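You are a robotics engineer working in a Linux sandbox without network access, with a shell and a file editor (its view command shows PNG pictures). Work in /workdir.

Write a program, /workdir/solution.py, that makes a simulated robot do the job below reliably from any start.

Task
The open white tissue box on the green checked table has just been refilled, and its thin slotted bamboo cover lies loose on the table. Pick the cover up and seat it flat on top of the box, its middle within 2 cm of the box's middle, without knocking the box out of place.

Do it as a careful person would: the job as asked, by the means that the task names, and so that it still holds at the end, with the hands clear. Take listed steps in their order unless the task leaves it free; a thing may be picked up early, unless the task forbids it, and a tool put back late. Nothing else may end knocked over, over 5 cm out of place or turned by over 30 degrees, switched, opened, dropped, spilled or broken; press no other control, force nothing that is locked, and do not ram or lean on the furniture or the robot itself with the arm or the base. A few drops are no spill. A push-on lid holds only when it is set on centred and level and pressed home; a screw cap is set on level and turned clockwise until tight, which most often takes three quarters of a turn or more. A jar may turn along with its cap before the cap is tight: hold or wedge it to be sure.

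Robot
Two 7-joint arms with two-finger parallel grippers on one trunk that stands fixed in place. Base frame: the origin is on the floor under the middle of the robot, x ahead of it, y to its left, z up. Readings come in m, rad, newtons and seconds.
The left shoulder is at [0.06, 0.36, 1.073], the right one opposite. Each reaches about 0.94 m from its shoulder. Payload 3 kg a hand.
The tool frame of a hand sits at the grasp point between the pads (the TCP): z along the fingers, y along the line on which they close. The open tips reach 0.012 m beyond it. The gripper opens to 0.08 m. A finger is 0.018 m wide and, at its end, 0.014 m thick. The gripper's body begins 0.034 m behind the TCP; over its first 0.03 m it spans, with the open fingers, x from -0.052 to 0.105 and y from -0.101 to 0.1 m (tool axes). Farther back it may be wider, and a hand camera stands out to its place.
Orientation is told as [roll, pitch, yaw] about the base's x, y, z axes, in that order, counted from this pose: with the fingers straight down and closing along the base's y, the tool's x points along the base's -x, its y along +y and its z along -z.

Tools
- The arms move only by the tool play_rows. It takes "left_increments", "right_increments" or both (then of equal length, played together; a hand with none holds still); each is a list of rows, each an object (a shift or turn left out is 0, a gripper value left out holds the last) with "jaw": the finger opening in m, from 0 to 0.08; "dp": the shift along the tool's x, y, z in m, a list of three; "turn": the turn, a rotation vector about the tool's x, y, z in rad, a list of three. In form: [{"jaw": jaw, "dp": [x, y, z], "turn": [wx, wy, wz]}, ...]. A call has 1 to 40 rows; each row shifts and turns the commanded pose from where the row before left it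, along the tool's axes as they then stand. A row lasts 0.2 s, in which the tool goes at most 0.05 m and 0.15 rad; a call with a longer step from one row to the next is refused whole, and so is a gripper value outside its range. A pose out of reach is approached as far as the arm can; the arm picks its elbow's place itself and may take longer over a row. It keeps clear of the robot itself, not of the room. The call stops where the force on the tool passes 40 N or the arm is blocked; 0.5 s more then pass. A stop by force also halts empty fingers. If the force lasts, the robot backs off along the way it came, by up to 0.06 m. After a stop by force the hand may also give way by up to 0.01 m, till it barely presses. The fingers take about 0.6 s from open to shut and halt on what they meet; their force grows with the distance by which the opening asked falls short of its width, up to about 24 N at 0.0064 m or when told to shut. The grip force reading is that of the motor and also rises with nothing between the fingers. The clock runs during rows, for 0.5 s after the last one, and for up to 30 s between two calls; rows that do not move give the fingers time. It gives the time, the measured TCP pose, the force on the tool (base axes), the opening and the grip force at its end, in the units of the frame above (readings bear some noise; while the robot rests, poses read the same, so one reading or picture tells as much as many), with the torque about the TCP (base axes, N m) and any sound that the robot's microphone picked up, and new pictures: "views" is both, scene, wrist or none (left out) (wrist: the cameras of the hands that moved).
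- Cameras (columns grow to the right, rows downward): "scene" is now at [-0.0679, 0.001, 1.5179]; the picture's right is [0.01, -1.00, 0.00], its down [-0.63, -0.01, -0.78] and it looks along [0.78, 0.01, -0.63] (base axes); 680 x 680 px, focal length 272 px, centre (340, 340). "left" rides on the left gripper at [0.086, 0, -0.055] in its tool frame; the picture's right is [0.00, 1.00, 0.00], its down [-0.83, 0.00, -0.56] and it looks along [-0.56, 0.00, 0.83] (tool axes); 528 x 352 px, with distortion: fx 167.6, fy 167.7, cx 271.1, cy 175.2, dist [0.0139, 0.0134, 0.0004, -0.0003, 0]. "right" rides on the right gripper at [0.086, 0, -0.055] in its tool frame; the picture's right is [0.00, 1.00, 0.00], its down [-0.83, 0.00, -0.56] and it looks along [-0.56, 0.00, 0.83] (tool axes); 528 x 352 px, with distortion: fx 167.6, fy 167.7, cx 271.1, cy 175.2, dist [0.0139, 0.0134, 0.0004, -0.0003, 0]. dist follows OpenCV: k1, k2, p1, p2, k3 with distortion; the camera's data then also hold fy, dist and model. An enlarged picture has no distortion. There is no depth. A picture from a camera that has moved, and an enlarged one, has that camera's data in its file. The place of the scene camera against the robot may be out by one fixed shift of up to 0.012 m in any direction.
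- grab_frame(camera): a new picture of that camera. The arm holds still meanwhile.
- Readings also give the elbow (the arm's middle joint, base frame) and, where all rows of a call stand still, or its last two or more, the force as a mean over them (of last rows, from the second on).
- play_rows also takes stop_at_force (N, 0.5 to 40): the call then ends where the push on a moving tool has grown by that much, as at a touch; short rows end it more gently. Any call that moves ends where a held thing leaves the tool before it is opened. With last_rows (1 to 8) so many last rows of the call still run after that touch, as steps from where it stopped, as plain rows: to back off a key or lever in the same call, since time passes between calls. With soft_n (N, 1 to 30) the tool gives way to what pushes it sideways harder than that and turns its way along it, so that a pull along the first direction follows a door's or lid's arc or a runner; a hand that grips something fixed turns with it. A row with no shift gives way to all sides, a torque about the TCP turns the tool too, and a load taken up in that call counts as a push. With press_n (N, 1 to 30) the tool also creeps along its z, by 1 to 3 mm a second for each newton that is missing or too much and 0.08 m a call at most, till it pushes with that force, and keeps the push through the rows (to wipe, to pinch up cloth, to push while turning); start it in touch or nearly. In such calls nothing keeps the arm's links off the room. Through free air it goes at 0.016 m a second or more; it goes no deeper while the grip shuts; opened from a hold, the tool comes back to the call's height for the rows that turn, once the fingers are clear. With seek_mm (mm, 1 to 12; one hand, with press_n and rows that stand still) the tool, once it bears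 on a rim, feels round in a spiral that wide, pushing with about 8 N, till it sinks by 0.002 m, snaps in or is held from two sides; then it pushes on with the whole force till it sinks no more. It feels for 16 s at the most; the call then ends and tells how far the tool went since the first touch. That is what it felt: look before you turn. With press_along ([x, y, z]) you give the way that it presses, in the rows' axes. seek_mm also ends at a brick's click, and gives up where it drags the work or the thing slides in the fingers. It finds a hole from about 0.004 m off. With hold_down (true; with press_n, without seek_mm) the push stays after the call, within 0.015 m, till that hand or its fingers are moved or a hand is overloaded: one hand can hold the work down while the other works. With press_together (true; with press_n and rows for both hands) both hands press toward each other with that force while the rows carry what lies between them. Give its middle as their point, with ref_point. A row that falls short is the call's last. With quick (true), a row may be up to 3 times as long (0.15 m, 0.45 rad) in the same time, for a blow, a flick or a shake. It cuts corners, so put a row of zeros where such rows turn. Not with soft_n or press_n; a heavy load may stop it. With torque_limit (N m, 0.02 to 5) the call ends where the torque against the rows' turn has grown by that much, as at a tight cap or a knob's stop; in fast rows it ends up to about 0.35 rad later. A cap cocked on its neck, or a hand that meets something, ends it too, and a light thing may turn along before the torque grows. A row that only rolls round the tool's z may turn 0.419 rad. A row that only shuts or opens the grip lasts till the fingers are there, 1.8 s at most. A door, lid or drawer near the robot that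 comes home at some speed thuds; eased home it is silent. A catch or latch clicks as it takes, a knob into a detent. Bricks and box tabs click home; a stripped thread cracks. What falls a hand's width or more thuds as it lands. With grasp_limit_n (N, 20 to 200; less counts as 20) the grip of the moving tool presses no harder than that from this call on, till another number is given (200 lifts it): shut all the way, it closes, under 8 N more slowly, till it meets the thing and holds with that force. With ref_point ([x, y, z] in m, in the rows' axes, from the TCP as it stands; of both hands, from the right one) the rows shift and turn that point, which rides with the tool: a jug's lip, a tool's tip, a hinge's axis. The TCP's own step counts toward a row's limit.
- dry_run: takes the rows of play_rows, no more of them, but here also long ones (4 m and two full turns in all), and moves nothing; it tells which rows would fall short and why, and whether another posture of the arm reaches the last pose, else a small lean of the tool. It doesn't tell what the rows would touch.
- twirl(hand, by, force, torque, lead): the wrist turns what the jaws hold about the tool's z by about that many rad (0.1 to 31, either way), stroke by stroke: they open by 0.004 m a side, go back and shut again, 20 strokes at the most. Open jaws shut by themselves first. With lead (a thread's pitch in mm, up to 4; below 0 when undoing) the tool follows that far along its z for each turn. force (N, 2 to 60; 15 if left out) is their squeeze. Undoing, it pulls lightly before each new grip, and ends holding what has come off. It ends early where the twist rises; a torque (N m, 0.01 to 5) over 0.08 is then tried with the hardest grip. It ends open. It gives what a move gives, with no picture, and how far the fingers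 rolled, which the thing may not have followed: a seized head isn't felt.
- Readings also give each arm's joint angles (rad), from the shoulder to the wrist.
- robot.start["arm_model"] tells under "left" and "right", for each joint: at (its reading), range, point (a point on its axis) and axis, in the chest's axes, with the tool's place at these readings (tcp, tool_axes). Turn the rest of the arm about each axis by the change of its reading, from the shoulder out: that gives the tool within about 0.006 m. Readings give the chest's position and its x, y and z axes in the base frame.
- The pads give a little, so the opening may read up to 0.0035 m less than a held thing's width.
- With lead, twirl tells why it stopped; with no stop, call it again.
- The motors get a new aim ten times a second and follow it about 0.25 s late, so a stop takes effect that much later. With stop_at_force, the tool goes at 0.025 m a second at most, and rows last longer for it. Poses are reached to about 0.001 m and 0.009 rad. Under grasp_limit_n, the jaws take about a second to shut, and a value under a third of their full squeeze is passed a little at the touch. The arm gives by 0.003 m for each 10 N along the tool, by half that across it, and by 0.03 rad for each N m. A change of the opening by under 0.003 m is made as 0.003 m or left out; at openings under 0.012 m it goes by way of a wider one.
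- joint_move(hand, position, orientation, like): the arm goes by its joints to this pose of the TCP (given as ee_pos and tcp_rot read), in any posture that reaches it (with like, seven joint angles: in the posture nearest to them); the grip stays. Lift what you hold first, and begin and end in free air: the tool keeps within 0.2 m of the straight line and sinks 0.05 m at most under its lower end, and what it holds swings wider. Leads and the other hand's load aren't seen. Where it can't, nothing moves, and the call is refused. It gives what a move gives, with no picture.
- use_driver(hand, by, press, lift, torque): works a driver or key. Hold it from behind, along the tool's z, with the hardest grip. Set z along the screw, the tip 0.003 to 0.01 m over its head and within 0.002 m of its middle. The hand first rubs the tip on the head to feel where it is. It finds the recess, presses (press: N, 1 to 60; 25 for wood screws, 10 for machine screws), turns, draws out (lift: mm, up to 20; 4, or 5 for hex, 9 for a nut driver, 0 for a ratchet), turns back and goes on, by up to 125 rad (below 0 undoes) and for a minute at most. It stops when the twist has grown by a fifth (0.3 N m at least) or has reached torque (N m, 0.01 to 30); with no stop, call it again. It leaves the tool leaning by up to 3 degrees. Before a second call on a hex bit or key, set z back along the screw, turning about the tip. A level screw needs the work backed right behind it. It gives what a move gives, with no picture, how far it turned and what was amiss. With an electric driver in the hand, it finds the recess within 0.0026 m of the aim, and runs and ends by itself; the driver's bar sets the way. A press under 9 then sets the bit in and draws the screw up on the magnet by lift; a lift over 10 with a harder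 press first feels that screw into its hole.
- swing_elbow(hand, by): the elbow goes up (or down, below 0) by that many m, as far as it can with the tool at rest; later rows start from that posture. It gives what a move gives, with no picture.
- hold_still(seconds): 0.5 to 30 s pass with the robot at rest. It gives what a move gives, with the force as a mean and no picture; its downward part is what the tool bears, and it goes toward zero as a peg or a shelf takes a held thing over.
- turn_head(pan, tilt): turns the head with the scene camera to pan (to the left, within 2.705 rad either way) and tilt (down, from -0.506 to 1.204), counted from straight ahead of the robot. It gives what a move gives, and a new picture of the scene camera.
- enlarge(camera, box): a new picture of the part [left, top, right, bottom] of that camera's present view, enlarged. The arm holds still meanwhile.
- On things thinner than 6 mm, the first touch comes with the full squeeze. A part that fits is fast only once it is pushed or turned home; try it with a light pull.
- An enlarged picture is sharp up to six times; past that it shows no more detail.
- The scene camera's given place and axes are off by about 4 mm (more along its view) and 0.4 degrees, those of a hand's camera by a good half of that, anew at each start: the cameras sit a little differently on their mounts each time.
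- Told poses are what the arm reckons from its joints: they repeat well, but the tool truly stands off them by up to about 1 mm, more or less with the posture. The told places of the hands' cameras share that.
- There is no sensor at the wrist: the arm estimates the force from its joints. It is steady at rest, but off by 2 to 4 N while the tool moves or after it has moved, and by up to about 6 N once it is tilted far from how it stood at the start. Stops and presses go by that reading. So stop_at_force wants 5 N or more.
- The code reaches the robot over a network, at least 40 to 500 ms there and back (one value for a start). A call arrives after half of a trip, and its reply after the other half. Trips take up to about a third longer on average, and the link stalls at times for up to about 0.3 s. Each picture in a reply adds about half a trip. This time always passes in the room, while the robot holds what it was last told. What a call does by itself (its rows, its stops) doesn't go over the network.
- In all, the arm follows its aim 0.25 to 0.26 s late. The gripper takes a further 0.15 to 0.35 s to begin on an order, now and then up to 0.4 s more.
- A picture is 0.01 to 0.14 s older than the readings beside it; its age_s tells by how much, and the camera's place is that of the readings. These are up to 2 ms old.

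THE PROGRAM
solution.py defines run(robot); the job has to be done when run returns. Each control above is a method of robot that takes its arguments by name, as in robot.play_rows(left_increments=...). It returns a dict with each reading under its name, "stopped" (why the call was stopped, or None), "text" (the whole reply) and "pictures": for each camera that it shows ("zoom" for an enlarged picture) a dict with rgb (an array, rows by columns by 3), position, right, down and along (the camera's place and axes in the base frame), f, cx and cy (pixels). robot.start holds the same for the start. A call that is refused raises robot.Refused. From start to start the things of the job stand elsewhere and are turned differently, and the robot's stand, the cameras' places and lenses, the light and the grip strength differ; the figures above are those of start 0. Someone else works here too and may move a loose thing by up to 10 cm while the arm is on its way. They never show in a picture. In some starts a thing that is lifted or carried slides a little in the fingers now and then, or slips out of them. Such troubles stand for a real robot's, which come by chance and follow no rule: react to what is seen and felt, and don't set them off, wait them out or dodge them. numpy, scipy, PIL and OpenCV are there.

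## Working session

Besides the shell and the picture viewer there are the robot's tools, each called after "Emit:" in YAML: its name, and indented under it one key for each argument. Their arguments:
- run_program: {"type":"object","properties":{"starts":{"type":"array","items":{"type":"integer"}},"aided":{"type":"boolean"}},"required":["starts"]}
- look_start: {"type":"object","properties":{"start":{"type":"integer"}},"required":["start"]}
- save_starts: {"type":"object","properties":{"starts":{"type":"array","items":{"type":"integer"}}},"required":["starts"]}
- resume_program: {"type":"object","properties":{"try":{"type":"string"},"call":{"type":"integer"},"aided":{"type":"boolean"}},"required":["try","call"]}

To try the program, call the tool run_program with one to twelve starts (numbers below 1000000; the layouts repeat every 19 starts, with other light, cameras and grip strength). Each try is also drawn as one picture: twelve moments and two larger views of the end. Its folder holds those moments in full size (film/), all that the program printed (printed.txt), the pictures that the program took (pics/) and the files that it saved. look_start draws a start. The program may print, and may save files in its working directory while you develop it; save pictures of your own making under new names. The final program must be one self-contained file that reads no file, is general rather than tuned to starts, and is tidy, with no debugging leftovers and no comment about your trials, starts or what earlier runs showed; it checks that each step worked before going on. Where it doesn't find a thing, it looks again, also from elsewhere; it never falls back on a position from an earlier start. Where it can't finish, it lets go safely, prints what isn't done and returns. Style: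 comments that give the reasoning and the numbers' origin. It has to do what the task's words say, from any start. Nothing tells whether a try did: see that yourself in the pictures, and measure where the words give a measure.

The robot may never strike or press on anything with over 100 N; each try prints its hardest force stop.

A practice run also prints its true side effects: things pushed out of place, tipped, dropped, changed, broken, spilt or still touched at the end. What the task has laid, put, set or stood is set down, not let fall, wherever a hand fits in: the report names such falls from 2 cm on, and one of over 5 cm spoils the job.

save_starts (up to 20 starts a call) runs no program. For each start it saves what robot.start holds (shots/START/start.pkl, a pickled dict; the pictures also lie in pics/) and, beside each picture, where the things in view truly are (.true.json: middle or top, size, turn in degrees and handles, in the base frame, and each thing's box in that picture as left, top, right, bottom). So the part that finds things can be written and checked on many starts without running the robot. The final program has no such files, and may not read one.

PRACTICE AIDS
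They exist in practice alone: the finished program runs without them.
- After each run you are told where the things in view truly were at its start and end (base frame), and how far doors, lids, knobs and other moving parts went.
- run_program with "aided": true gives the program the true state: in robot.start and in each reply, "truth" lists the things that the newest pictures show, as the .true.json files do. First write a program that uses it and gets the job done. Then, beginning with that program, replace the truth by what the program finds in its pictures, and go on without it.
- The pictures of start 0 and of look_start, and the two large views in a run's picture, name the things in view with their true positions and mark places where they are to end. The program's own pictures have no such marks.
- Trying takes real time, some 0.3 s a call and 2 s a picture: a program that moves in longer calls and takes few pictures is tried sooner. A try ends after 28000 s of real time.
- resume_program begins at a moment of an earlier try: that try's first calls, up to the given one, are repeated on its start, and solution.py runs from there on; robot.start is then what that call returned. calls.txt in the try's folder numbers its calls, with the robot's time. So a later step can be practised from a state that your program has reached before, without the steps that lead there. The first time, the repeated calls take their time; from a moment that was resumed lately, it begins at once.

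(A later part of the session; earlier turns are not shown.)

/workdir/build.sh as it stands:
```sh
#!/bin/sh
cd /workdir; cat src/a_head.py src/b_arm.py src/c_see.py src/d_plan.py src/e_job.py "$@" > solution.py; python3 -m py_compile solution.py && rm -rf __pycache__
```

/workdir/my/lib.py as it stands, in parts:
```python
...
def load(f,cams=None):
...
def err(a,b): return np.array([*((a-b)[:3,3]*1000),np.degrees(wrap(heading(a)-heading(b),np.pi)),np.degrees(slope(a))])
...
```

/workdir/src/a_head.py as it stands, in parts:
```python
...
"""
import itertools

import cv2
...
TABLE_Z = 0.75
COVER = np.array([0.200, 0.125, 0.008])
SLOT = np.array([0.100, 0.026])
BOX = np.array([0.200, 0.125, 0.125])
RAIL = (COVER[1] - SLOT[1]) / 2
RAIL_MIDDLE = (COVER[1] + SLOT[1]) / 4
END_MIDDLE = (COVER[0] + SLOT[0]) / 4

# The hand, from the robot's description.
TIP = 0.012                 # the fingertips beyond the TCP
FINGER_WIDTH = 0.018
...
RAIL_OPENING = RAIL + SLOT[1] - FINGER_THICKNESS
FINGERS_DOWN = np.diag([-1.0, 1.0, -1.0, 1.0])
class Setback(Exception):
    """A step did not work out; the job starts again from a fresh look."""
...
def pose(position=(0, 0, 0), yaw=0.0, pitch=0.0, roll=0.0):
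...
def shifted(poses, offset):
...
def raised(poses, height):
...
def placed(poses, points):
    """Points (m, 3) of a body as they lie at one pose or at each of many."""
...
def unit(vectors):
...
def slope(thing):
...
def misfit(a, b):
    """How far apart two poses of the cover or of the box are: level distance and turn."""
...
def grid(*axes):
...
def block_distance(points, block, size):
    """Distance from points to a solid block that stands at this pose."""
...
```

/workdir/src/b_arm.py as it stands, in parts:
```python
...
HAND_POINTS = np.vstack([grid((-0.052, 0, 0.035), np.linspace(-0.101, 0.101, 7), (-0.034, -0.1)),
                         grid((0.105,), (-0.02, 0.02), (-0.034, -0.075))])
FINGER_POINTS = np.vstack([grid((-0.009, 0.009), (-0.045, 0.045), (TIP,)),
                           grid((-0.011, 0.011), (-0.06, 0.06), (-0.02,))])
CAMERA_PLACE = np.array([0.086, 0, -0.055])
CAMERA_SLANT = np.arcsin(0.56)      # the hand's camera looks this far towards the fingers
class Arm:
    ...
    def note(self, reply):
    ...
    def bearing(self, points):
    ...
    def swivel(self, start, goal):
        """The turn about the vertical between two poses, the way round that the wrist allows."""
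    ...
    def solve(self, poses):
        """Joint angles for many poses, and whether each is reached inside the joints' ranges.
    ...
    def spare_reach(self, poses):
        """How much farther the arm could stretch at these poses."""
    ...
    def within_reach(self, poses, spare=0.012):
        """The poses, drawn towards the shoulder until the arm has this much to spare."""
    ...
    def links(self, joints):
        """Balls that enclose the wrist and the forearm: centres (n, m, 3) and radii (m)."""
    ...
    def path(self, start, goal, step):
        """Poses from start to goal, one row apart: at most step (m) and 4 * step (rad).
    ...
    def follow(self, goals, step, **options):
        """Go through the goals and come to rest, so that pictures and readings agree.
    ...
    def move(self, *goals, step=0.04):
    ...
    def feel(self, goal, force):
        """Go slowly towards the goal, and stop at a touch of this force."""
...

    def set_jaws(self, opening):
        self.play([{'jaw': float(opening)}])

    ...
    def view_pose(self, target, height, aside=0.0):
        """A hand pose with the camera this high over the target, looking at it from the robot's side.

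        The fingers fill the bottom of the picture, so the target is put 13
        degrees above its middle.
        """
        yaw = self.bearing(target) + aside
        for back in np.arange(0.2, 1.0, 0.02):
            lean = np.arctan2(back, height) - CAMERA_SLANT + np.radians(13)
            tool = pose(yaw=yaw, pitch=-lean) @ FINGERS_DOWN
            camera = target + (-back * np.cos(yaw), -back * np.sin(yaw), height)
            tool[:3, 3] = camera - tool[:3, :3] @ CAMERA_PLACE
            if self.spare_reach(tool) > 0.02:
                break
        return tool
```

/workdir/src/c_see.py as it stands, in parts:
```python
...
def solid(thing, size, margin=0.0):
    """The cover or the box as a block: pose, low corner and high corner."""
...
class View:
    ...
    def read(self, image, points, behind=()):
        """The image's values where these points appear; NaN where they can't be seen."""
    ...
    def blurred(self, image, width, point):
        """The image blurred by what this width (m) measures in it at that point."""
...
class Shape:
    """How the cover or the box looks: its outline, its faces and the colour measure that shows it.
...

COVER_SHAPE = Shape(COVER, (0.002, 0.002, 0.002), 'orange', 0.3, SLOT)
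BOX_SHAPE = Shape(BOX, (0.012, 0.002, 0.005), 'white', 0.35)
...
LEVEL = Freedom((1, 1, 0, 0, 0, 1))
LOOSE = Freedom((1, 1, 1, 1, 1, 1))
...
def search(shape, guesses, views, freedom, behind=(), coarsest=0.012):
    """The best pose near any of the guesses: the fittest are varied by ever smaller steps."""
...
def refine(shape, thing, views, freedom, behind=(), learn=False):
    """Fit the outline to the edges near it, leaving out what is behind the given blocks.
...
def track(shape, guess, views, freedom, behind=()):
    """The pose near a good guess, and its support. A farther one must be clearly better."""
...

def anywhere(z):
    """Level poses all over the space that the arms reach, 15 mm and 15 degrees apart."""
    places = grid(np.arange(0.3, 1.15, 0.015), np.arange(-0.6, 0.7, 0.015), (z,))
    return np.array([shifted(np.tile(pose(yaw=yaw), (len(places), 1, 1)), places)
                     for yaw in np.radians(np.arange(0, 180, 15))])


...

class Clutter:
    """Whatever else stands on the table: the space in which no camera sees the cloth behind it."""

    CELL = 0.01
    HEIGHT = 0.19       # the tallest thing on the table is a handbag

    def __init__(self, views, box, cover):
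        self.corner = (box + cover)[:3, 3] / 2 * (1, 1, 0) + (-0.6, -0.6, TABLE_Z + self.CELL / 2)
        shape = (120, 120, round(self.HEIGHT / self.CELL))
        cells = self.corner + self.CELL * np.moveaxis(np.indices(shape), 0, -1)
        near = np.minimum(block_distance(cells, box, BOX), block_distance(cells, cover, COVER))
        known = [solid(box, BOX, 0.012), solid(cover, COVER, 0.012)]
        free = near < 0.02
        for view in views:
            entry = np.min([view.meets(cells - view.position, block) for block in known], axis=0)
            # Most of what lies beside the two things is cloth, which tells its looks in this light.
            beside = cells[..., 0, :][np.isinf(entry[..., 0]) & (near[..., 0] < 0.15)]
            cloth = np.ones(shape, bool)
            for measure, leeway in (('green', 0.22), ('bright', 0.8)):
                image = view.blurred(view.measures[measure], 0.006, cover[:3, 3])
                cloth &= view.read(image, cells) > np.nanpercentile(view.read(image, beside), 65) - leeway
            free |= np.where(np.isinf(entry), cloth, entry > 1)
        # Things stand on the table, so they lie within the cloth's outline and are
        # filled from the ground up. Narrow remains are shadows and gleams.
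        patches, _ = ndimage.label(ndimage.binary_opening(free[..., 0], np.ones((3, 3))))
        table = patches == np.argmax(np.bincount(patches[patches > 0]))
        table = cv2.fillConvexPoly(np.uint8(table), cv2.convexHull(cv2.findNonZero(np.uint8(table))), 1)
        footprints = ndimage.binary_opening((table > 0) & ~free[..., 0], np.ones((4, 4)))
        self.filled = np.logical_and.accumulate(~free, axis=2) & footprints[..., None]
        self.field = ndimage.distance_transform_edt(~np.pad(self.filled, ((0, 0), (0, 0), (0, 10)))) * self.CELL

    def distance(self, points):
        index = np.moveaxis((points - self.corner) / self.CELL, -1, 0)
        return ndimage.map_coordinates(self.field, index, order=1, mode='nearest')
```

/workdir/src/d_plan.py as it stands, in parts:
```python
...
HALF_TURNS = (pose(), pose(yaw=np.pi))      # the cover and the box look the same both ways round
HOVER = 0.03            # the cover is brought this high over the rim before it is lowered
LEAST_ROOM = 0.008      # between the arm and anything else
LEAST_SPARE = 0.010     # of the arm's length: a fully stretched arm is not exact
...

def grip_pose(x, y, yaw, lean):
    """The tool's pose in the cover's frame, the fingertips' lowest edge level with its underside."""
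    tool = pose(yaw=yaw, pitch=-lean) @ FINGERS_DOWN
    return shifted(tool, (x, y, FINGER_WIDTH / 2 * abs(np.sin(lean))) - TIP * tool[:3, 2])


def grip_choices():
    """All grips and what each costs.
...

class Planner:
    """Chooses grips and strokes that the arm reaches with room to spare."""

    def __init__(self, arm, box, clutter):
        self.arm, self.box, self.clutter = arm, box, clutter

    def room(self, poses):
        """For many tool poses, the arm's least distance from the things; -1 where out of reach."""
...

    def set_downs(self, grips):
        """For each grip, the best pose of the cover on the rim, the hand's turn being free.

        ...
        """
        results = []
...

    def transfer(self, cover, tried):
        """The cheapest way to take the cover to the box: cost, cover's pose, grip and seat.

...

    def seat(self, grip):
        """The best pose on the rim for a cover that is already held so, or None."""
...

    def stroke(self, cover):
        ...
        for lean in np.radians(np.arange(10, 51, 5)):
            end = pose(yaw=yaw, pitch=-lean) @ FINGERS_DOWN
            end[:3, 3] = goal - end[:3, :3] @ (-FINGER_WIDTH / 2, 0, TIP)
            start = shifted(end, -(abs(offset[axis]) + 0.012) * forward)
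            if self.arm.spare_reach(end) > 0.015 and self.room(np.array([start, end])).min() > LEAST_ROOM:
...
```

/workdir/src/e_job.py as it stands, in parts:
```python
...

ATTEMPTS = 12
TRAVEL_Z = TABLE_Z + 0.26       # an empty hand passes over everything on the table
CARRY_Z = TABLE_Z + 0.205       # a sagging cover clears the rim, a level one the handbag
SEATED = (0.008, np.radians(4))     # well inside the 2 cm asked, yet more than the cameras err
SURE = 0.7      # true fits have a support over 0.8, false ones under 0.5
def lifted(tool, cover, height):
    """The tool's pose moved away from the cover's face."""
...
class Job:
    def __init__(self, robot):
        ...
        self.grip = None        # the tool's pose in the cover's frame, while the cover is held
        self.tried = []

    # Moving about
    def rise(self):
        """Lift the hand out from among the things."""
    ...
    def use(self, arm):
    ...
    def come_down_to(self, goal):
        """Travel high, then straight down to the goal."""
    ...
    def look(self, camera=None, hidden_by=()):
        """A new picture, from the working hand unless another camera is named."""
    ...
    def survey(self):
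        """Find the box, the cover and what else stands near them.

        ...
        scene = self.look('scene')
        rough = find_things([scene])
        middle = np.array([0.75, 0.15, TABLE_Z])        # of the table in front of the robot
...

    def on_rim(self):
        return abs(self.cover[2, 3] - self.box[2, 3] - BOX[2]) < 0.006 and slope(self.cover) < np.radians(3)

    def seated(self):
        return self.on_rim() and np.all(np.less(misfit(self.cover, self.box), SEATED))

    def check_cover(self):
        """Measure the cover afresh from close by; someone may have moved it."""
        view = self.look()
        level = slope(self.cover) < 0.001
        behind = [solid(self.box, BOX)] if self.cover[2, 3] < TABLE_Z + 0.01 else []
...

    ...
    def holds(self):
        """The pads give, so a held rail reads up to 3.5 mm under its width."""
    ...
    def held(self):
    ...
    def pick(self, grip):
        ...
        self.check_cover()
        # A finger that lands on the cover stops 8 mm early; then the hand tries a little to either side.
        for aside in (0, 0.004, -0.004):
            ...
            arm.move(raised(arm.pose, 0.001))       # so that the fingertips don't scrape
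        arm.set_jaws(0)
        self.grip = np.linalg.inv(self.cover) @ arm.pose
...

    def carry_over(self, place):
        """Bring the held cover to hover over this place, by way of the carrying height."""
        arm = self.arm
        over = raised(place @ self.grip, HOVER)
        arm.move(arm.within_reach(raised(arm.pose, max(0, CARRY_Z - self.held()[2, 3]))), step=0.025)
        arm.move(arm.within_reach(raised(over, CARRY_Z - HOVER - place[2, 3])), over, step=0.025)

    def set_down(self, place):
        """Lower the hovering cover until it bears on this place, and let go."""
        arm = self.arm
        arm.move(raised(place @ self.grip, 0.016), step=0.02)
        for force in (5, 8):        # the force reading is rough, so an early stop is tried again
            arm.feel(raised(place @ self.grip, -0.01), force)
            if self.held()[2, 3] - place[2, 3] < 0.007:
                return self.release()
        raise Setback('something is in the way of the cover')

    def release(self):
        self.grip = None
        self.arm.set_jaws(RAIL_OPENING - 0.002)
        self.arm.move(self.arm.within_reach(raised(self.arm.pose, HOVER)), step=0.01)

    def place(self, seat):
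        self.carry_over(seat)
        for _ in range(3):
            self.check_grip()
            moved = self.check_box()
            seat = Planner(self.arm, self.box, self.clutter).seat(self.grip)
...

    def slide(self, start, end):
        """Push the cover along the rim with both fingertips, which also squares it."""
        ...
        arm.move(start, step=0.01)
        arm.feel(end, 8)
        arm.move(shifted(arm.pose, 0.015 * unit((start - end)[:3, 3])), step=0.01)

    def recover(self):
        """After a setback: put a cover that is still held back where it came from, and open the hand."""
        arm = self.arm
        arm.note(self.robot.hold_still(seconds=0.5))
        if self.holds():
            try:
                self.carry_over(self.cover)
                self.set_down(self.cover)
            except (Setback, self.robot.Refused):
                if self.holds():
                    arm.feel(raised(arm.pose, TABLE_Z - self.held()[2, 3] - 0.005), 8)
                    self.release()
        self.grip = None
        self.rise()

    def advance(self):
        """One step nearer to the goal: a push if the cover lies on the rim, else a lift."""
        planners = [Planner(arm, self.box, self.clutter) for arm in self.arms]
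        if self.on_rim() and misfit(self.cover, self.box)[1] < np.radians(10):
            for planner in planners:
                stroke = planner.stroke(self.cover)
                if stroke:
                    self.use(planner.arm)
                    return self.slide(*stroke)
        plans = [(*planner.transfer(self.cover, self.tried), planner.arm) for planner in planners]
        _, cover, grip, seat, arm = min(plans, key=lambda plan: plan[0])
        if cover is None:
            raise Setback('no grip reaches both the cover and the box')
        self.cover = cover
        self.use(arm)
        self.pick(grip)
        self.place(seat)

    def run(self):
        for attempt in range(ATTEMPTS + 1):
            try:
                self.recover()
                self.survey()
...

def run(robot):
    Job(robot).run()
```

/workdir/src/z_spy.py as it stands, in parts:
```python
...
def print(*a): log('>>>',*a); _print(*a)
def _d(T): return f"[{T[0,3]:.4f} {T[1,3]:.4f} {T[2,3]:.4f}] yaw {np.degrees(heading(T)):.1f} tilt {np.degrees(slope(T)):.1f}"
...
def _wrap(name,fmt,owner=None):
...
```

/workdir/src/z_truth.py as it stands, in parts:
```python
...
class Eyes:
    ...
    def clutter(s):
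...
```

Emit:
run_program:
  starts: [0,3,16,21,2,11]
  aided: true

```text
start 0: the program ran to its end; ended at 323 s after 156 calls; force stops 0; side effects: none; picture: runs/014_start0/film.png
truly, at the start (base frame, m): bamboo tissue box cover middle [0.604, 0.25, 0.754], turned -45.0 degrees; tissue box middle [0.865, 0.031, 0.812], turned -50.0 degrees; leather handbag middle [0.518, 0.489, 0.837], turned 52.0 degrees
truly, at the end (base frame, m): bamboo tissue box cover middle [0.606, 0.251, 0.754], turned -45.0 degrees; tissue box middle [0.865, 0.031, 0.812], turned -50.0 degrees; leather handbag middle [0.518, 0.489, 0.837], turned 52.0 degrees
truly, parts that move: wipe pack lid turns from 0 (shut) to 150 (open) degrees: -0 at the start, -0 to -0 on the way, -0 at the end; menu cover turns from 0 (shut) to 175 (open) degrees: -0 at the start, -0 to -0 on the way, -0 at the end
tip [0.075 0.   ] lean -0 HELD
tip [ 0.    -0.038] lean -0 HELD
tip [0.075 0.   ] lean -0 HELD
tip [0.    0.038] lean -0 HELD
tip [0.075 0.   ] lean -0 HELD
tip [ 0.    -0.038] lean -0 HELD

start 3: the program ran to its end; ended at 230 s after 143 calls; force stops 0; side effects: tissues1 cover was dropped, not set down; bamboo tissue box cover was let fall 20 cm into its place; picture: runs/014_start3/film.png
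truly, at the start (base frame, m): bamboo tissue box cover middle [0.633, 0.285, 0.754], turned -45.0 degrees; tissue box middle [0.846, 0.025, 0.812], turned -45.0 degrees; leather handbag middle [0.483, 0.524, 0.837], turned 52.0 degrees
truly, at the end (base frame, m): bamboo tissue box cover middle [0.667, 0.329, 0.758], turned -43.0 degrees; tissue box middle [0.846, 0.025, 0.812], turned -45.0 degrees; leather handbag middle [0.483, 0.524, 0.837], turned 52.0 degrees
truly, parts that move: wipe pack lid turns from 0 (shut) to 150 (open) degrees: -0 at the start, -0 to -0 on the way, -0 at the end; menu cover turns from 0 (shut) to 175 (open) degrees: -0 at the start, -0 to -0 on the way, -0 at the end
tip [-0.075  0.   ] lean -0 SLIP stopped in row 10 (left 
tip [ 0.    -0.038] lean -0 SLIP stopped in row 7 (left h
tip [-0.075  0.   ] lean -0 SLIP stopped in row 4 (left h
tip [ 0.    -0.038] lean -0 HELD
tip [-0.075  0.   ] lean -0 HELD
tip [ 0.    -0.038] lean -0 SLIP stopped in row 10 (left

start 16: the program ran to its end; ended at 235 s after 139 calls; force stops 0; side effects: none; picture: runs/014_start16/film.png
truly, at the start (base frame, m): bamboo tissue box cover middle [0.697, 0.27, 0.754], turned -45.0 degrees; tissue box middle [0.878, 0.094, 0.812], turned 36.0 degrees; leather handbag middle [0.554, 0.454, 0.837], turned 52.0 degrees
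truly, at the end (base frame, m): bamboo tissue box cover middle [0.698, 0.269, 0.754], turned -45.0 degrees; tissue box middle [0.878, 0.094, 0.812], turned 36.0 degrees; leather handbag middle [0.554, 0.454, 0.837], turned 52.0 degrees; menu book middle [0.798, 0.622, 0.762], turned -60.0 degrees; menu cover middle [0.802, 0.624, 0.774], turned to -0.0 degrees (shut 0.0, open 175.0)
truly, parts that move: wipe pack lid turns from 0 (shut) to 150 (open) degrees: -0 at the start, -0 to -0 on the way, -0 at the end; menu cover turns from 0 (shut) to 175 (open) degrees: -0 at the start, -0 to -0 on the way, -0 at the end
tip [ 0.075 -0.001] lean -20 HELD
tip [ 0.    -0.038] lean -0 HELD
tip [ 0.075 -0.002] lean -30 HELD
tip [ 0.    -0.038] lean -0 HELD
none
tip [ 0.    -0.038] lean -0 HELD

start 21: the program ran to its end; ended at 281 s after 131 calls; force stops 0; side effects: tissues1 cover was dropped, not set down; bamboo tissue box cover was let fall 7 cm into its place; picture: runs/014_start21/film.png
truly, at the start (base frame, m): bamboo tissue box cover middle [0.645, 0.256, 0.754], turned -45.0 degrees; tissue box middle [0.924, -0.079, 0.812], turned -49.0 degrees; leather handbag middle [0.518, 0.489, 0.837], turned 52.0 degrees
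truly, at the end (base frame, m): bamboo tissue box cover middle [0.688, 0.192, 0.754], turned -45.0 degrees; tissue box middle [0.924, -0.079, 0.812], turned -49.0 degrees; leather handbag middle [0.518, 0.489, 0.837], turned 52.0 degrees
truly, parts that move: wipe pack lid turns from 0 (shut) to 150 (open) degrees: -0 at the start, -0 to -0 on the way, -0 at the end; menu cover turns from 0 (shut) to 175 (open) degrees: -0 at the start, -0 to -0 on the way, -0 at the end
tip [0.075 0.   ] lean -0 SLIP stopped in row 9 (left h
tip [ 0.    -0.038] lean -0 HELD
tip [0.075 0.   ] lean -0 SLIP stopped in row 7 (left h
tip [ 0.    -0.038] lean -0 the cover is no longer where it was 
tip [-0.075  0.   ] lean -0 HELD
tip [ 0.    -0.038] lean -0 SLIP stopped in row 5 (left h

start 2: the program ran to its end; ended at 242 s after 137 calls; force stops 0; side effects: none; picture: runs/014_start2/film.png
truly, at the start (base frame, m): bamboo tissue box cover middle [0.646, 0.255, 0.754], turned -45.0 degrees; tissue box middle [0.923, -0.079, 0.812], turned -49.0 degrees; leather handbag middle [0.518, 0.489, 0.837], turned 52.0 degrees
truly, at the end (base frame, m): bamboo tissue box cover middle [0.647, 0.243, 0.754], turned -43.0 degrees; tissue box middle [0.923, -0.079, 0.812], turned -49.0 degrees; leather handbag middle [0.518, 0.489, 0.837], turned 52.0 degrees
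truly, parts that move: wipe pack lid turns from 0 (shut) to 150 (open) degrees: -0 at the start, -0 to -0 on the way, -0 at the end
tip [0.075 0.   ] lean -0 SLIP stopped in row 5 (left h
tip [ 0.    -0.038] lean -0 SLIP stopped in row 5 (left h
tip [0.075 0.   ] lean -0 SLIP stopped in row 4 (left h
tip [ 0.    -0.038] lean -0 HELD
tip [0.075 0.   ] lean -0 SLIP stopped in row 3 (left h
tip [ 0.    -0.038] lean -0 HELD

start 11: the program ran to its end; ended at 109 s after 51 calls; force stops 0; side effects: none; picture: runs/014_start11/film.png
truly, at the start (base frame, m): bamboo tissue box cover middle [0.894, 0.201, 0.754], turned -45.0 degrees; tissue box middle [0.839, -0.01, 0.812], turned -45.0 degrees; leather handbag middle [0.518, 0.489, 0.837], turned 52.0 degrees
truly, at the end (base frame, m): bamboo tissue box cover middle [0.947, 0.212, 0.754], turned -44.0 degrees; tissue box middle [0.839, -0.01, 0.812], turned -45.0 degrees
truly, parts that move: wipe pack lid turns from 0 (shut) to 150 (open) degrees: -0 at the start, -0 to -0 on the way, -0 at the end; menu cover turns from 0 (shut) to 175 (open) degrees: -0 at the start, -0 to -0 on the way, -0 at the end
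tip [-0.075  0.   ] lean -0 the cover is no longer where it was 
none
none
none
none
none
```

```bash
cd /workdir; python3 - <<'E'
def sub(f,a,b):
    s=open(f).read(); assert s.count(a)==1,(f,a,s.count(a)); open(f,'w').write(s.replace(a,b))
def between(f,a,b,new):
    s=open(f).read(); i=s.index(a); j=s.index(b,i) if b else len(s); open(f,'w').write(s[:i]+new+s[j:])
A='src/a_head.py'; B='src/b_arm.py'; C='src/c_see.py'; D='src/d_plan.py'; E='src/e_job.py'
between(B,"        yaw = self.bearing(target) + aside",None,'''        yaw = self.bearing(target) + aside
        camera = target + (-0.2 * np.cos(yaw), -0.2 * np.sin(yaw), height)
        while True:
            x, y, _ = target - camera
            lean = np.arctan2(np.hypot(x, y), height) - CAMERA_SLANT + np.radians(13)
            tool = pose(yaw=np.arctan2(y, x), pitch=-lean) @ FINGERS_DOWN
            tool[:3, 3] = camera - tool[:3, :3] @ CAMERA_PLACE
            if self.spare_reach(tool) > 0.02:
                return tool
            camera = camera + 0.02 * unit((self.shoulder - camera) * (1, 1, 0))

''')
between(C,"def anywhere(z):","class Clutter",'''def workspace(heights):
    """Places all over the space that the arms reach, 15 mm apart."""
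    return grid(np.arange(0.3, 1.15, 0.015), np.arange(-0.6, 0.7, 0.015), heights)


def anywhere():
    """Level poses all over the table, 15 degrees apart."""
    places = workspace([TABLE_Z])
    return np.array([shifted(np.tile(pose(yaw=yaw), (len(places), 1, 1)), places)
                     for yaw in np.radians(np.arange(0, 180, 15))])


def around(thing, reach, turns=range(0, 180, 15)):
    """Level poses within reach (m) of this one, 10 mm apart, turned by these degrees."""
    shifts = np.arange(-reach, reach + 0.005, 0.01)
    return LEVEL.move(thing, grid(shifts, shifts, (0,), (0,), (0,), np.radians(turns)) / (1, 1, 1, 1, 1, 10))


def aslant(views, box):
    """Poses of any slope above the table, where all the views show the most bamboo."""
    places = workspace(TABLE_Z + np.arange(0.01, 0.15, 0.015))
    colour = sum(np.nan_to_num(view.read(view.blurred(view.measures['orange'], 0.025, box[:3, 3]), places))
                 for view in views)
    chance = np.random.default_rng(0)
    poses = np.tile(np.eye(4), (100000, 1, 1))
    poses[:, :3, :3] = Rotation.from_quat(chance.normal(size=(len(poses), 4))).as_matrix()
    poses[:, :3, 3] = chance.choice(places[np.argsort(-colour)[:200]], len(poses))
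    return poses[placed(poses, COVER_RIM)[..., 2].min(1) > TABLE_Z - 0.01]


def find(shape, guesses, views, freedom=LEVEL, behind=()):
    return refine(shape, search(shape, guesses, views, freedom, behind), views, freedom, behind)


def best(*fits):
    return max(fits, key=lambda fit: fit[1])


def find_cover(views, box):
    """The cover's pose and its support: flat on the table, flat on the rim, or else aslant."""
    behind = [solid(box, BOX, -0.003)]
    level = best(find(COVER_SHAPE, anywhere(), views, LEVEL, behind),
                 find(COVER_SHAPE, around(raised(box, BOX[2]), 0.1), views))
    if level[1] > 0.93 or len(views) < 2:       # one view doesn't tell a slope
        return level
    cover, support = best(track(COVER_SHAPE, level[0], views, LOOSE, behind),
                          find(COVER_SHAPE, aslant(views, box), views, LOOSE, behind))
    if cover[2, 2] < 0:
        cover = cover @ pose((0, 0, COVER[2]), roll=np.pi)
    # With more freedom any fit is a little better, so the slope has to show clearly.
    return (cover, support) if support > level[1] + 0.07 and slope(cover) > np.radians(2.5) else level


def find_things(views, guess=None):
    """The box and the cover, each with its support. Either may hide a part of the other."""
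    if guess is None:
        guess = search(BOX_SHAPE, anywhere(), views, LEVEL)
    cover, cover_support = find_cover(views, guess)
    behind = [solid(cover, COVER, 0.004)]
    box_fit = best(track(BOX_SHAPE, guess, views, LEVEL, behind),
                   find(BOX_SHAPE, around(guess, 0.07), views, LEVEL, behind))
    return box_fit, (cover, cover_support)


''')
sub(A,"END_MIDDLE = (COVER[0] + SLOT[0]) / 4\n","END_MIDDLE = (COVER[0] + SLOT[0]) / 4\n")
sub(C,"COVER_SHAPE = Shape(","COVER_RIM = np.vstack([grid((-1, 1), (-1, -0.5, 0, 0.5, 1), (1,)),\n                       grid(np.linspace(-0.75, 0.75, 7), (-1, 1), (1,))]) * COVER / 2\nCOVER_SHAPE = Shape(")
E
cat > my/t10.py <<'E'
import sys; sys.path.insert(0,'my')
exec(open('my/lib.py').read())
def drops(d): return [f for f in sorted(glob.glob(d+'/v*.pkl')) if pickle.load(open(f,'rb'))['who']=='_drop']
for d in sys.argv[1:]:
    cams={}; vs=[load(f,cams) for f in drops(d)]
    t=[v for v in vs if v['cover'] is not None and v['box'] is not None]
    if not t: continue
    t=t[0]; o=t['t']['bamboo tissue box cover']
    print(d,o['centre'],o['yaw'],o['tilt'])
    for name,views,g in(('scene',[vs[0]['view']],None),('wrist',[v['view'] for v in vs[1:3]],t['box']),('wrist4',[v['view'] for v in vs[1:5]],t['box'])):
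        t0=time.time(); (b,bs),(c,cs)=find_things(views,g)
        print('  ',name,'box',err(b,t['box']),'%.2f'%bs,'cover',err(c,t['cover']),'%.2f'%cs,'%.1fs'%(time.time()-t0),flush=True)
E
python3 my/t10.py runs/013_start{0,14,1,3,7,8} > /tmp/a.txt 2>&1 & python3 my/t10.py runs/013_start{11,12,16,18,19} > /tmp/b.txt 2>&1; wait; cat /tmp/a.txt /tmp/b.txt
```

```text
runs/013_start0 [0.837, 0.052, 0.879] -48.0 0
   scene box [-10.9  -1.2   0.   -1.9   0. ] 0.88 cover [-10.6  -3.9   0.    1.4   0. ] 0.96 1.5s
   wrist box [ 0.9 -0.2  0.  -0.1  0. ] 0.88 cover [ 1.2 -0.1  0.  -0.4  0. ] 1.00 2.4s
   wrist4 box [ 0.7  1.7  0.  -0.4  0. ] 0.94 cover [ 1.4 -0.1  0.  -0.2  0. ] 0.99 4.8s
runs/013_start14 [0.855, 0.135, 0.777] -9.0 12
   scene box [ 8.1 -7.2  0.  -0.4  0. ] 0.99 cover [ 22.8  -4.7 -23.    2.3   0. ] 0.47 1.6s
   wrist box [-2.7 -3.   0.  -0.2  0. ] 0.97 cover [-1.2 -2.   0.5  0.5  9.2] 1.00 5.5s
   wrist4 box [-2.3 -3.4  0.  -0.4  0. ] 0.98 cover [-1.6 -2.   2.4  1.1 11.5] 0.99 9.9s
runs/013_start1 [0.804, 0.15, 0.754] -141.0 0
   scene box [-4.2  1.   0.   0.1  0. ] 0.89 cover [-3.5  0.5  0.   0.4  0. ] 0.98 2.6s
   wrist box [ 1.1 -1.3  0.   0.1  0. ] 0.91 cover [ 1.1 -1.7  0.   0.5  0. ] 1.00 3.0s
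   wrist4 box [ 1.1 -0.5  0.   0.4  0. ] 0.90 cover [ 1.3 -1.4  0.   0.4  0. ] 1.00 5.0s
runs/013_start3 [0.796, 0.085, 0.879] -44.0 0
   scene box [-11.9  15.7   0.   -0.2   0. ] 0.73 cover [ 157.1   47.6 -125.    -1.     0. ] 0.94 1.7s
   wrist box [-3.   2.5  0.  -0.4  0. ] 0.93 cover [-3.1  3.9  0.  -0.4  0. ] 0.99 2.5s
   wrist4 box [-3.4  2.3  0.  -0.4  0. ] 0.96 cover [-3.4  3.4  0.  -0.4  0. ] 0.93 5.1s
runs/013_start7 [0.859, 0.185, 0.754] -38.0 0
   scene box [-11.4  -7.2   0.    0.1   0. ] 0.93 cover [-10.2  -9.5   0.    0.8   0. ] 0.98 1.9s
   wrist box [ 2.8  0.1  0.  -0.2  0. ] 0.93 cover [ 2.9  0.1  0.   0.2  0. ] 0.93 4.6s
   wrist4 box [ 2.6  1.4  0.  -0.2  0. ] 0.95 cover [ 3.1  0.8  0.   0.1  0. ] 0.95 5.4s
runs/013_start8 [0.785, 0.068, 0.879] -47.0 0
   scene box [-0.4 12.9  0.  -0.   0. ] 0.99 cover [  0.9  13.2   0.    0.1   0. ] 0.99 1.7s
   wrist box [ 0.2  0.4  0.  -0.2  0. ] 0.99 cover [ 0.5  0.8  0.   0.2  0. ] 0.99 2.7s
   wrist4 box [-0.2  1.1  0.  -0.3  0. ] 0.99 cover [ 0.2  0.6  0.   0.1  0. ] 0.99 5.5s
runs/013_start11 [0.879, 0.152, 0.754] -38.0 0
   scene box [-1.4 -2.5  0.  -1.   0. ] 0.89 cover [-0.5 -2.5  0.  -0.7  0. ] 0.95 1.5s
   wrist box [ 0.5 -2.5  0.  -0.4  0. ] 1.00 cover [ 0.8 -3.1  0.  -0.3  0. ] 0.99 2.4s
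   wrist4 box [ 1.3 -1.9  0.  -0.9  0. ] 0.98 cover [ 1.3 -2.5  0.  -0.2  0. ] 0.99 4.9s
runs/013_start12 [0.719, 0.132, 0.754] -45.0 0
   scene box [ 4.3 -0.4  0.   0.5  0. ] 0.96 cover [ 3.1 -1.6  0.   0.1  0. ] 0.99 1.7s
   wrist box [-2.6 -1.   0.  -1.   0. ] 0.95 cover [-2.8  0.5  0.   0.5  0. ] 1.00 2.7s
   wrist4 box [-1.9 -1.   0.  -0.4  0. ] 0.93 cover [-1.5 -0.1  0.   0.3  0. ] 1.00 6.2s
runs/013_start16 [0.744, 0.163, 0.754] -136.0 0
   scene box [-6.6  4.8  0.  -0.2  0. ] 0.93 cover [-7.4  3.5  0.  -0.3  0. ] 0.99 1.7s
   wrist box [-2.5 -1.8  0.  -0.5  0. ] 0.89 cover [-1.9 -1.   0.  -0.4  0. ] 1.00 2.9s
   wrist4 box [-1.8 -1.8  0.   0.   0. ] 0.88 cover [-1.4 -1.5  0.  -0.2  0. ] 1.00 5.7s
runs/013_start18 [0.717, 0.083, 0.754] -45.0 0
   scene box [-9.8  3.6  0.   0.1  0. ] 0.89 cover [-12.2   3.7   0.    0.    0. ] 0.98 1.6s
   wrist box [ 0.3  1.6  0.   0.2  0. ] 0.93 cover [ 0.6  1.3  0.   0.1  0. ] 1.00 2.5s
   wrist4 box [ 0.1  1.8  0.   0.4  0. ] 0.94 cover [ 0.4  1.3  0.   0.   0. ] 0.99 5.0s
runs/013_start19 [0.833, 0.053, 0.879] -51.0 0
   scene box [ -4.1 -11.9   0.    4.7   0. ] 0.84 cover [-0.3 -7.6  0.   1.2  0. ] 0.99 1.6s
   wrist box [-1.6  0.8  0.  -0.5  0. ] 0.77 cover [-2.4  0.1  0.   0.3  0. ] 1.00 2.6s
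   wrist4 box [-3.  -1.6  0.  -0.9  0. ] 0.94 cover [-2.9 -0.4  0.   0.   0. ] 0.98 5.3s
```

```bash
cd /workdir; python3 - <<'E'
def sub(f,a,b):
    s=open(f).read(); assert s.count(a)==1,(f,a,s.count(a)); open(f,'w').write(s.replace(a,b))
def between(f,a,b,new):
    s=open(f).read(); i=s.index(a); j=s.index(b,i) if b else len(s); open(f,'w').write(s[:i]+new+s[j:])
A='src/a_head.py'; B='src/b_arm.py'; C='src/c_see.py'; D='src/d_plan.py'; E='src/e_job.py'
sub(A,"import itertools\n","import functools\nimport itertools\n")
# clutter: the table's outline
sub(C,'''        self.filled = np.logical_and.accumulate(~free, axis=2) & footprints[..., None]
        self.field = ndimage.distance_transform_edt(~np.pad(self.filled, ((0, 0), (0, 0), (0, 10)))) * self.CELL

    def distance(self, points):
        index = np.moveaxis((points - self.corner) / self.CELL, -1, 0)
        return ndimage.map_coordinates(self.field, index, order=1, mode='nearest')
''','''        filled = np.logical_and.accumulate(~free, axis=2) & footprints[..., None]
        self.field = ndimage.distance_transform_edt(~np.pad(filled, ((0, 0), (0, 0), (0, 10)))) * self.CELL
        self.table = table[..., None]

    def lookup(self, values, points):
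        index = np.moveaxis((points - self.corner) / self.CELL, -1, 0)
        return ndimage.map_coordinates(values, index, order=1, mode='nearest')

    def distance(self, points):
        return self.lookup(self.field, points)

    def over_table(self, points):
        return self.lookup(self.table, points) > 0
''')
between(D,"class Planner:","    def set_downs",'''GRIPS, GRIP_COSTS = grip_choices()


class Planner:
    """Chooses grips and strokes that the arm reaches with room to spare."""

    def __init__(self, arm, box, clutter):
        self.arm, self.box, self.clutter = arm, box, clutter

    def clearance(self, points):
        return np.minimum(block_distance(points, self.box, BOX), self.clutter.distance(points))

    def room(self, poses):
        """For many tool poses, the arm's least distance from the things; -1 where out of reach."""
        joints, reached = self.arm.solve(poses)
        centres, radii = self.arm.links(joints)
        points = np.concatenate([centres, placed(poses, HAND_POINTS)], 1)
        radii = np.concatenate([radii, np.zeros(len(HAND_POINTS))])
        room = (self.clearance(points) - radii).min(1)
        # The table's height is known better than the outline of things on it.
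        over_table = (points[..., 2] - radii).min(1) - TABLE_Z
        room = np.where(over_table > LEAST_ROOM, room, over_table)
        return np.where(reached & (self.arm.spare_reach(poses) > LEAST_SPARE), room, -1)

''')
between(D,"    def transfer(","    def seat(",'''    @functools.cached_property
    def all_set_downs(self):
        return self.set_downs(GRIPS)

    def transfer(self, cover, tried=()):
        """The cheapest way to take the cover to the box: cost, cover's pose, grip and seat.

        Hand poses near those already tried cost more, so that no failure repeats itself.
        """
        plan = (np.inf, None, None, None)
        for half_turn in HALF_TURNS:
            picks = cover @ half_turn @ GRIPS
            room = self.room(picks)
            fingers = placed(picks, FINGER_POINTS)
            room[fingers[..., 2].min(1) < TABLE_Z - 0.002] = -1
            if not on_rim(cover):
                room = np.minimum(room, 2 * block_distance(fingers, self.box, BOX).min(1))
            pick_cost = np.where(room > LEAST_ROOM, 8 * np.maximum(0, 1 - room / 0.04) ** 2, np.inf)
            pick_cost += GRIP_COSTS + 0.1 * np.abs(self.arm.swivel(self.arm.pose, picks))
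            for earlier in tried:
                pick_cost += 2 * (np.abs(picks - earlier)[:, :3] < (0.3, 0.3, 0.3, 0.02)).all((1, 2))
            for seats, seat_cost in self.all_set_downs:
                cost = pick_cost + seat_cost + 0.3 * np.abs(self.arm.swivel(picks, seats @ GRIPS))
                index = np.argmin(cost)
                if cost[index] < plan[0]:
                    plan = (cost[index], cover @ half_turn, GRIPS[index], seats[index])
        return plan

''')
s=open(D).read().rstrip('\n')+'''

    def drag(self, cover):
        """How to draw the cover, under the shut fingertips, to an easier place: cost, start and end."""
        spots = placed(cover, grid(np.arange(-2, 3) * 0.04, (-0.042, 0.042), (COVER[2],)))
        starts = np.array([fingertips_at(spot, self.arm.bearing(spot), lean)
                           for spot in spots for lean in np.radians((0, 10, 20))])
        start_room = self.room(starts)
        outline = placed(cover, COVER_RIM)
        least = min(self.clearance(outline).min(), 0.02) - 0.002
        plan = (np.inf, None, None)
        for angle in np.radians(np.arange(0, 360, 30)):
            way = DRAG * np.array([np.cos(angle), np.sin(angle), 0])
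            swept = np.vstack([outline + part * way for part in (0.3, 0.6, 1)])
            if self.clearance(swept).min() < least or not self.clutter.over_table(swept).all():
                continue
            room = np.minimum(start_room, self.room(shifted(starts, way)))
            if room.max() < LEAST_ROOM:
                continue
            # Held near its front, the cover trails behind instead of swinging round.
            ahead = (starts - cover)[:, :3, 3] @ unit(way)
            start = starts[np.argmax(np.where(room < LEAST_ROOM, -1, ahead + np.minimum(room, 0.04)))]
            # If one drag is not enough anywhere, the nearest place is the best.
            cost = min(self.transfer(shifted(cover, way))[0], 30)
            cost += 20 * np.linalg.norm(cover[:3, 3] + way - self.arm.shoulder)
            if cost < plan[0]:
                plan = (cost, start, shifted(start, way))
        return plan


'''
open(D,'w').write(s)
sub(D,'''            end = pose(yaw=yaw, pitch=-lean) @ FINGERS_DOWN
            end[:3, 3] = goal - end[:3, :3] @ (-FINGER_WIDTH / 2, 0, TIP)
''','''            end = fingertips_at(goal, yaw, lean, -FINGER_WIDTH / 2)
''')
sub(D,'''def grip_pose(x, y, yaw, lean):''','''def on_rim(cover):
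    return abs(cover[2, 3] - RIM_Z) < 0.006 and slope(cover) < np.radians(3)


def fingertips_at(point, yaw, lean, edge=FINGER_WIDTH / 2):
    """The tool's pose with an edge of its fingertips at this point; by default the lower one."""
    tool = pose(yaw=yaw, pitch=-lean) @ FINGERS_DOWN
    return shifted(tool, point - tool[:3, :3] @ (edge, 0, TIP))


def grip_pose(x, y, yaw, lean):''')
sub(D,"LEAST_ROOM = 0.008 ","DRAG = 0.08            # most of the 0.1 m by which the cover may have been moved\nLEAST_ROOM = 0.008 ")
sub(A,"RAIL = (COVER","RIM_Z = TABLE_Z + BOX[2]\nRAIL = (COVER")
sub(B,'''    def set_jaws(''','''    def wipe(self, goal, force):
        """Go level to the goal while pressing down with this force."""
        self.follow([goal], 0.008, press_n=force, press_along=(-self.pose[2, :3]).tolist())

    def set_jaws(''')

sub(E,"ATTEMPTS = 12","ATTEMPTS = 20")
sub(E,'''        self.tried = []
''','''        self.tried = []         # the hand's poses at all picks so far
        self.touches = 0        # gentle set-downs and pushes on the rim since the cover last fell
''')
between(E,"        rough = find_things([scene])","        behind = [solid(cover, COVER, 0.004)]",'''        rough = find_things([scene], self.box_in_scene)
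        middle = np.array([0.75, 0.15, TABLE_Z])        # of the table in front of the robot
        views = []
        for aside in (0.0, 0.7, -0.7):
            for (thing, support), height, turn in zip(rough, (0.30, 0.36), (aside, aside - 0.5)):
                target = raised(thing, 0.03)[:3, 3] if support > 0.3 else middle
                self.arm.follow([self.arm.view_pose(target, height, turn)], 0.04)
                views.append(self.look())
            guess = rough[0][0] if rough[0][1] > SURE else None
            fits = find_things(views, guess if self.box is None else self.box)
            (box, box_support), (cover, cover_support) = fits
            if min(box_support, cover_support) > SURE:
                break
            rough = [best(*pair) for pair in zip(rough, fits)]
        else:
            self.box = self.box_in_scene = None
            raise Setback(f'the {"box" if box_support < SURE else "cover"} was not found')
''')
between(E,"    def on_rim(self):","    def check_cover",'''    def seated(self):
        """Set down by the hand, flat and in the middle. If corrections don't help, less will do."""
        leeway = 1 if self.touches < 4 else 2
        near = np.all(np.array(misfit(self.cover, self.box)) < leeway * np.array(SEATED))
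        return self.touches > 0 and on_rim(self.cover) and near

''')
between(E,"        # A finger that lands on the cover","        arm.set_jaws(0)",'''        # On the table the fingers feel for it. Elsewhere they stay just above the
        # cover's underside, so as not to grip what it lies on.
        on_table = self.cover[2, 3] < TABLE_Z + 0.001
        # A finger that lands on the cover stops 8 mm early; then the hand tries a little to either side.
        for aside in (0, 0.004, -0.004):
            arm.move(lifted(self.cover @ grip, self.cover, 0.03), step=0.02)
            self.check_cover()
            goal = self.cover @ grip @ pose((0, aside, 0))
            arm.move(lifted(goal, self.cover, 0.016), step=0.02)
            arm.feel(lifted(goal, self.cover, -0.003 if on_table else 0.0015), 6)
            if (arm.pose - goal)[:3, 3] @ self.cover[:3, 2] < 0.004:
                break
        else:
            raise Setback('the finger did not get into the slot')
        self.check_cover()
        if on_table:
            arm.move(raised(arm.pose, 0.001))       # so that the fingertips don't scrape
''')
between(E,"    def carry_over(","    def place(self",'''    def carry_over(self, place):
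        """Bring the held cover to hover over this place, by way of the carrying height."""
        arm = self.arm
        over = raised(place @ self.grip, HOVER)
        height = RIM_Z + HOVER if on_rim(place) and self.held()[2, 3] > RIM_Z else CARRY_Z
        arm.move(arm.within_reach(raised(arm.pose, max(0, height - self.held()[2, 3]))), step=0.025)
        arm.move(arm.within_reach(raised(over, height - HOVER - place[2, 3])), over, step=0.025)

    def set_down(self, place):
        """Lower the hovering cover until it bears on this place, and let go."""
        arm = self.arm
        arm.move(raised(place @ self.grip, 0.016), step=0.02)
        for force in (5, 8):        # the force reading is rough, so an early stop is tried again
            arm.feel(raised(place @ self.grip, -0.01), force)
            if not self.holds():
                raise Setback('the cover slipped out of the fingers')
            if self.held()[2, 3] - place[2, 3] < 0.007:
                return self.release()
        raise Setback('something is in the way of the cover')

    def release(self):
        self.touches += on_rim(self.held() @ pose()) 
        self.grip = None
        self.arm.set_jaws(RAIL_OPENING - 0.002)
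        self.arm.move(self.arm.within_reach(raised(self.arm.pose, HOVER)), step=0.01)

''')
sub(E,"        self.touches += on_rim(self.held() @ pose()) \n","        self.touches += 1\n")
sub(E,"# gentle set-downs and pushes on the rim since the cover last fell","# gentle set-downs and pushes since the cover last fell")
between(E,"        arm.feel(end, 8)\n","def run(robot)",'''        arm.feel(end, 8)
        self.touches += 1
        arm.move(shifted(arm.pose, 0.015 * unit((start - end)[:3, 3])), step=0.01)

    def drag(self, start, end):
        """The fingertips hold on the bamboo better than it holds on the cloth."""
        arm = self.arm
        arm.set_jaws(0)
        self.come_down_to(raised(start, 0.04))
        self.check_cover()
        arm.move(raised(start, 0.008), step=0.02)
        arm.feel(raised(start, -0.006), 6)
        arm.wipe(shifted(arm.pose, (end - start)[:3, 3]), 7)

    def recover(self):
        """After a setback, put a cover that is still held back where it came from."""
        arm = self.arm
        arm.note(self.robot.hold_still(seconds=0.5))
        if self.holds():
            try:
                self.carry_over(self.cover)
                self.set_down(self.cover)
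            except (Setback, self.robot.Refused):
                if self.holds():
                    arm.feel(raised(arm.pose, TABLE_Z - self.held()[2, 3] - 0.005), 8)
                    self.release()
        if self.grip is not None:
            # It fell. Even if it lies right, it is to be lifted and set down properly.
            self.grip, self.touches = None, 0
        self.rise()

    def advance(self):
        """One step nearer to the goal: a push along the rim, a lift, or else a drag."""
        planners = [Planner(arm, self.box, self.clutter) for arm in self.arms]
        if self.touches and on_rim(self.cover) and misfit(self.cover, self.box)[1] < np.radians(10):
            for planner in planners:
                stroke = planner.stroke(self.cover)
                if stroke:
                    self.use(planner.arm)
                    return self.slide(*stroke)
        plans = [(*planner.transfer(self.cover, self.tried), planner.arm) for planner in planners]
        cost, cover, grip, seat, arm = min(plans, key=lambda plan: plan[0])
        if np.isfinite(cost):
            self.cover = cover
            self.use(arm)
            self.pick(grip)
            return self.place(seat)
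        plans = [(*planner.drag(self.cover), planner.arm) for planner in planners]
        cost, start, end, arm = min(plans, key=lambda plan: plan[0])
        if on_rim(self.cover) or not np.isfinite(cost):
            raise Setback('the cover lies where no hand can take it')
        self.use(arm)
        self.drag(start, end)

    def run(self):
        for attempt in range(ATTEMPTS + 1):
            try:
                self.recover()
                self.survey()
                if self.seated():
                    off = misfit(self.cover, self.box)[0]
                    print(f'Done: the cover lies flat on the box, {off * 1000:.0f} mm off its middle.')
                    return
                if attempt < ATTEMPTS:
                    self.advance()
            except (Setback, self.robot.Refused) as trouble:
                print(f'Setback: {trouble}.')
        print('Not done: the cover is not seated on the box.')


''')
s=open('src/z_spy.py').read()
s=s.replace("def run(robot)","_wrap('drag',lambda r,s,c:s.arm.side+(' none' if r[1] is None else f' cost {r[0]:.1f} '+_d(r[1])+' -> '+_d(r[2])),Planner)\ndef run(robot)")
open('src/z_spy.py','w').write(s)
E
cat > src/z_resume.py <<'E'


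# development only: a resumed try has no arm model of its own moment
E
./build.sh src/z_spy.py; grep -n "hold_still\|grab" runs/014_start11/calls.txt | head -12
```

```text
1:1 1.1 s hold_still
4:4 6.5 s grab_frame
6:6 11.9 s grab_frame
8:8 14.7 s grab_frame
11:11 23.2 s grab_frame
13:13 25.7 s grab_frame
14:14 27.2 s hold_still
17:17 33.1 s grab_frame
19:19 38.6 s grab_frame
21:21 41.6 s grab_frame
22:22 45.8 s hold_still
24:24 49.3 s grab_frame
```

Emit:
resume_program:
  try: "014_start11"
  call: 14
  aided: true

```text
start 11: the program ran to its end; ended at 163 s after 69 calls; force stops 0; side effects: none; picture: runs/015_start11/film.png
truly, at the start (base frame, m): bamboo tissue box cover middle [0.894, 0.201, 0.754], turned -45.0 degrees; tissue box middle [0.839, -0.01, 0.812], turned -45.0 degrees; leather handbag middle [0.518, 0.489, 0.837], turned 52.0 degrees
truly, at the end (base frame, m): bamboo tissue box cover middle [0.839, -0.01, 0.879], turned -45.0 degrees; tissue box middle [0.839, -0.01, 0.812], turned -45.0 degrees
truly, parts that move: wipe pack lid turns from 0 (shut) to 150 (open) degrees: -0 at the start, -0 to -0 on the way, -0 at the end; menu cover turns from 0 (shut) to 175 (open) degrees: -0 at the start, -0 to -0 on the way, -0 at the end
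Setback: a move of the left arm ended early (stopped in row 5 (left hand): the held thing left the tool; the commanded pose is now the measured one).
Done: the cover lies flat on the box, 2 mm off its middle.
```

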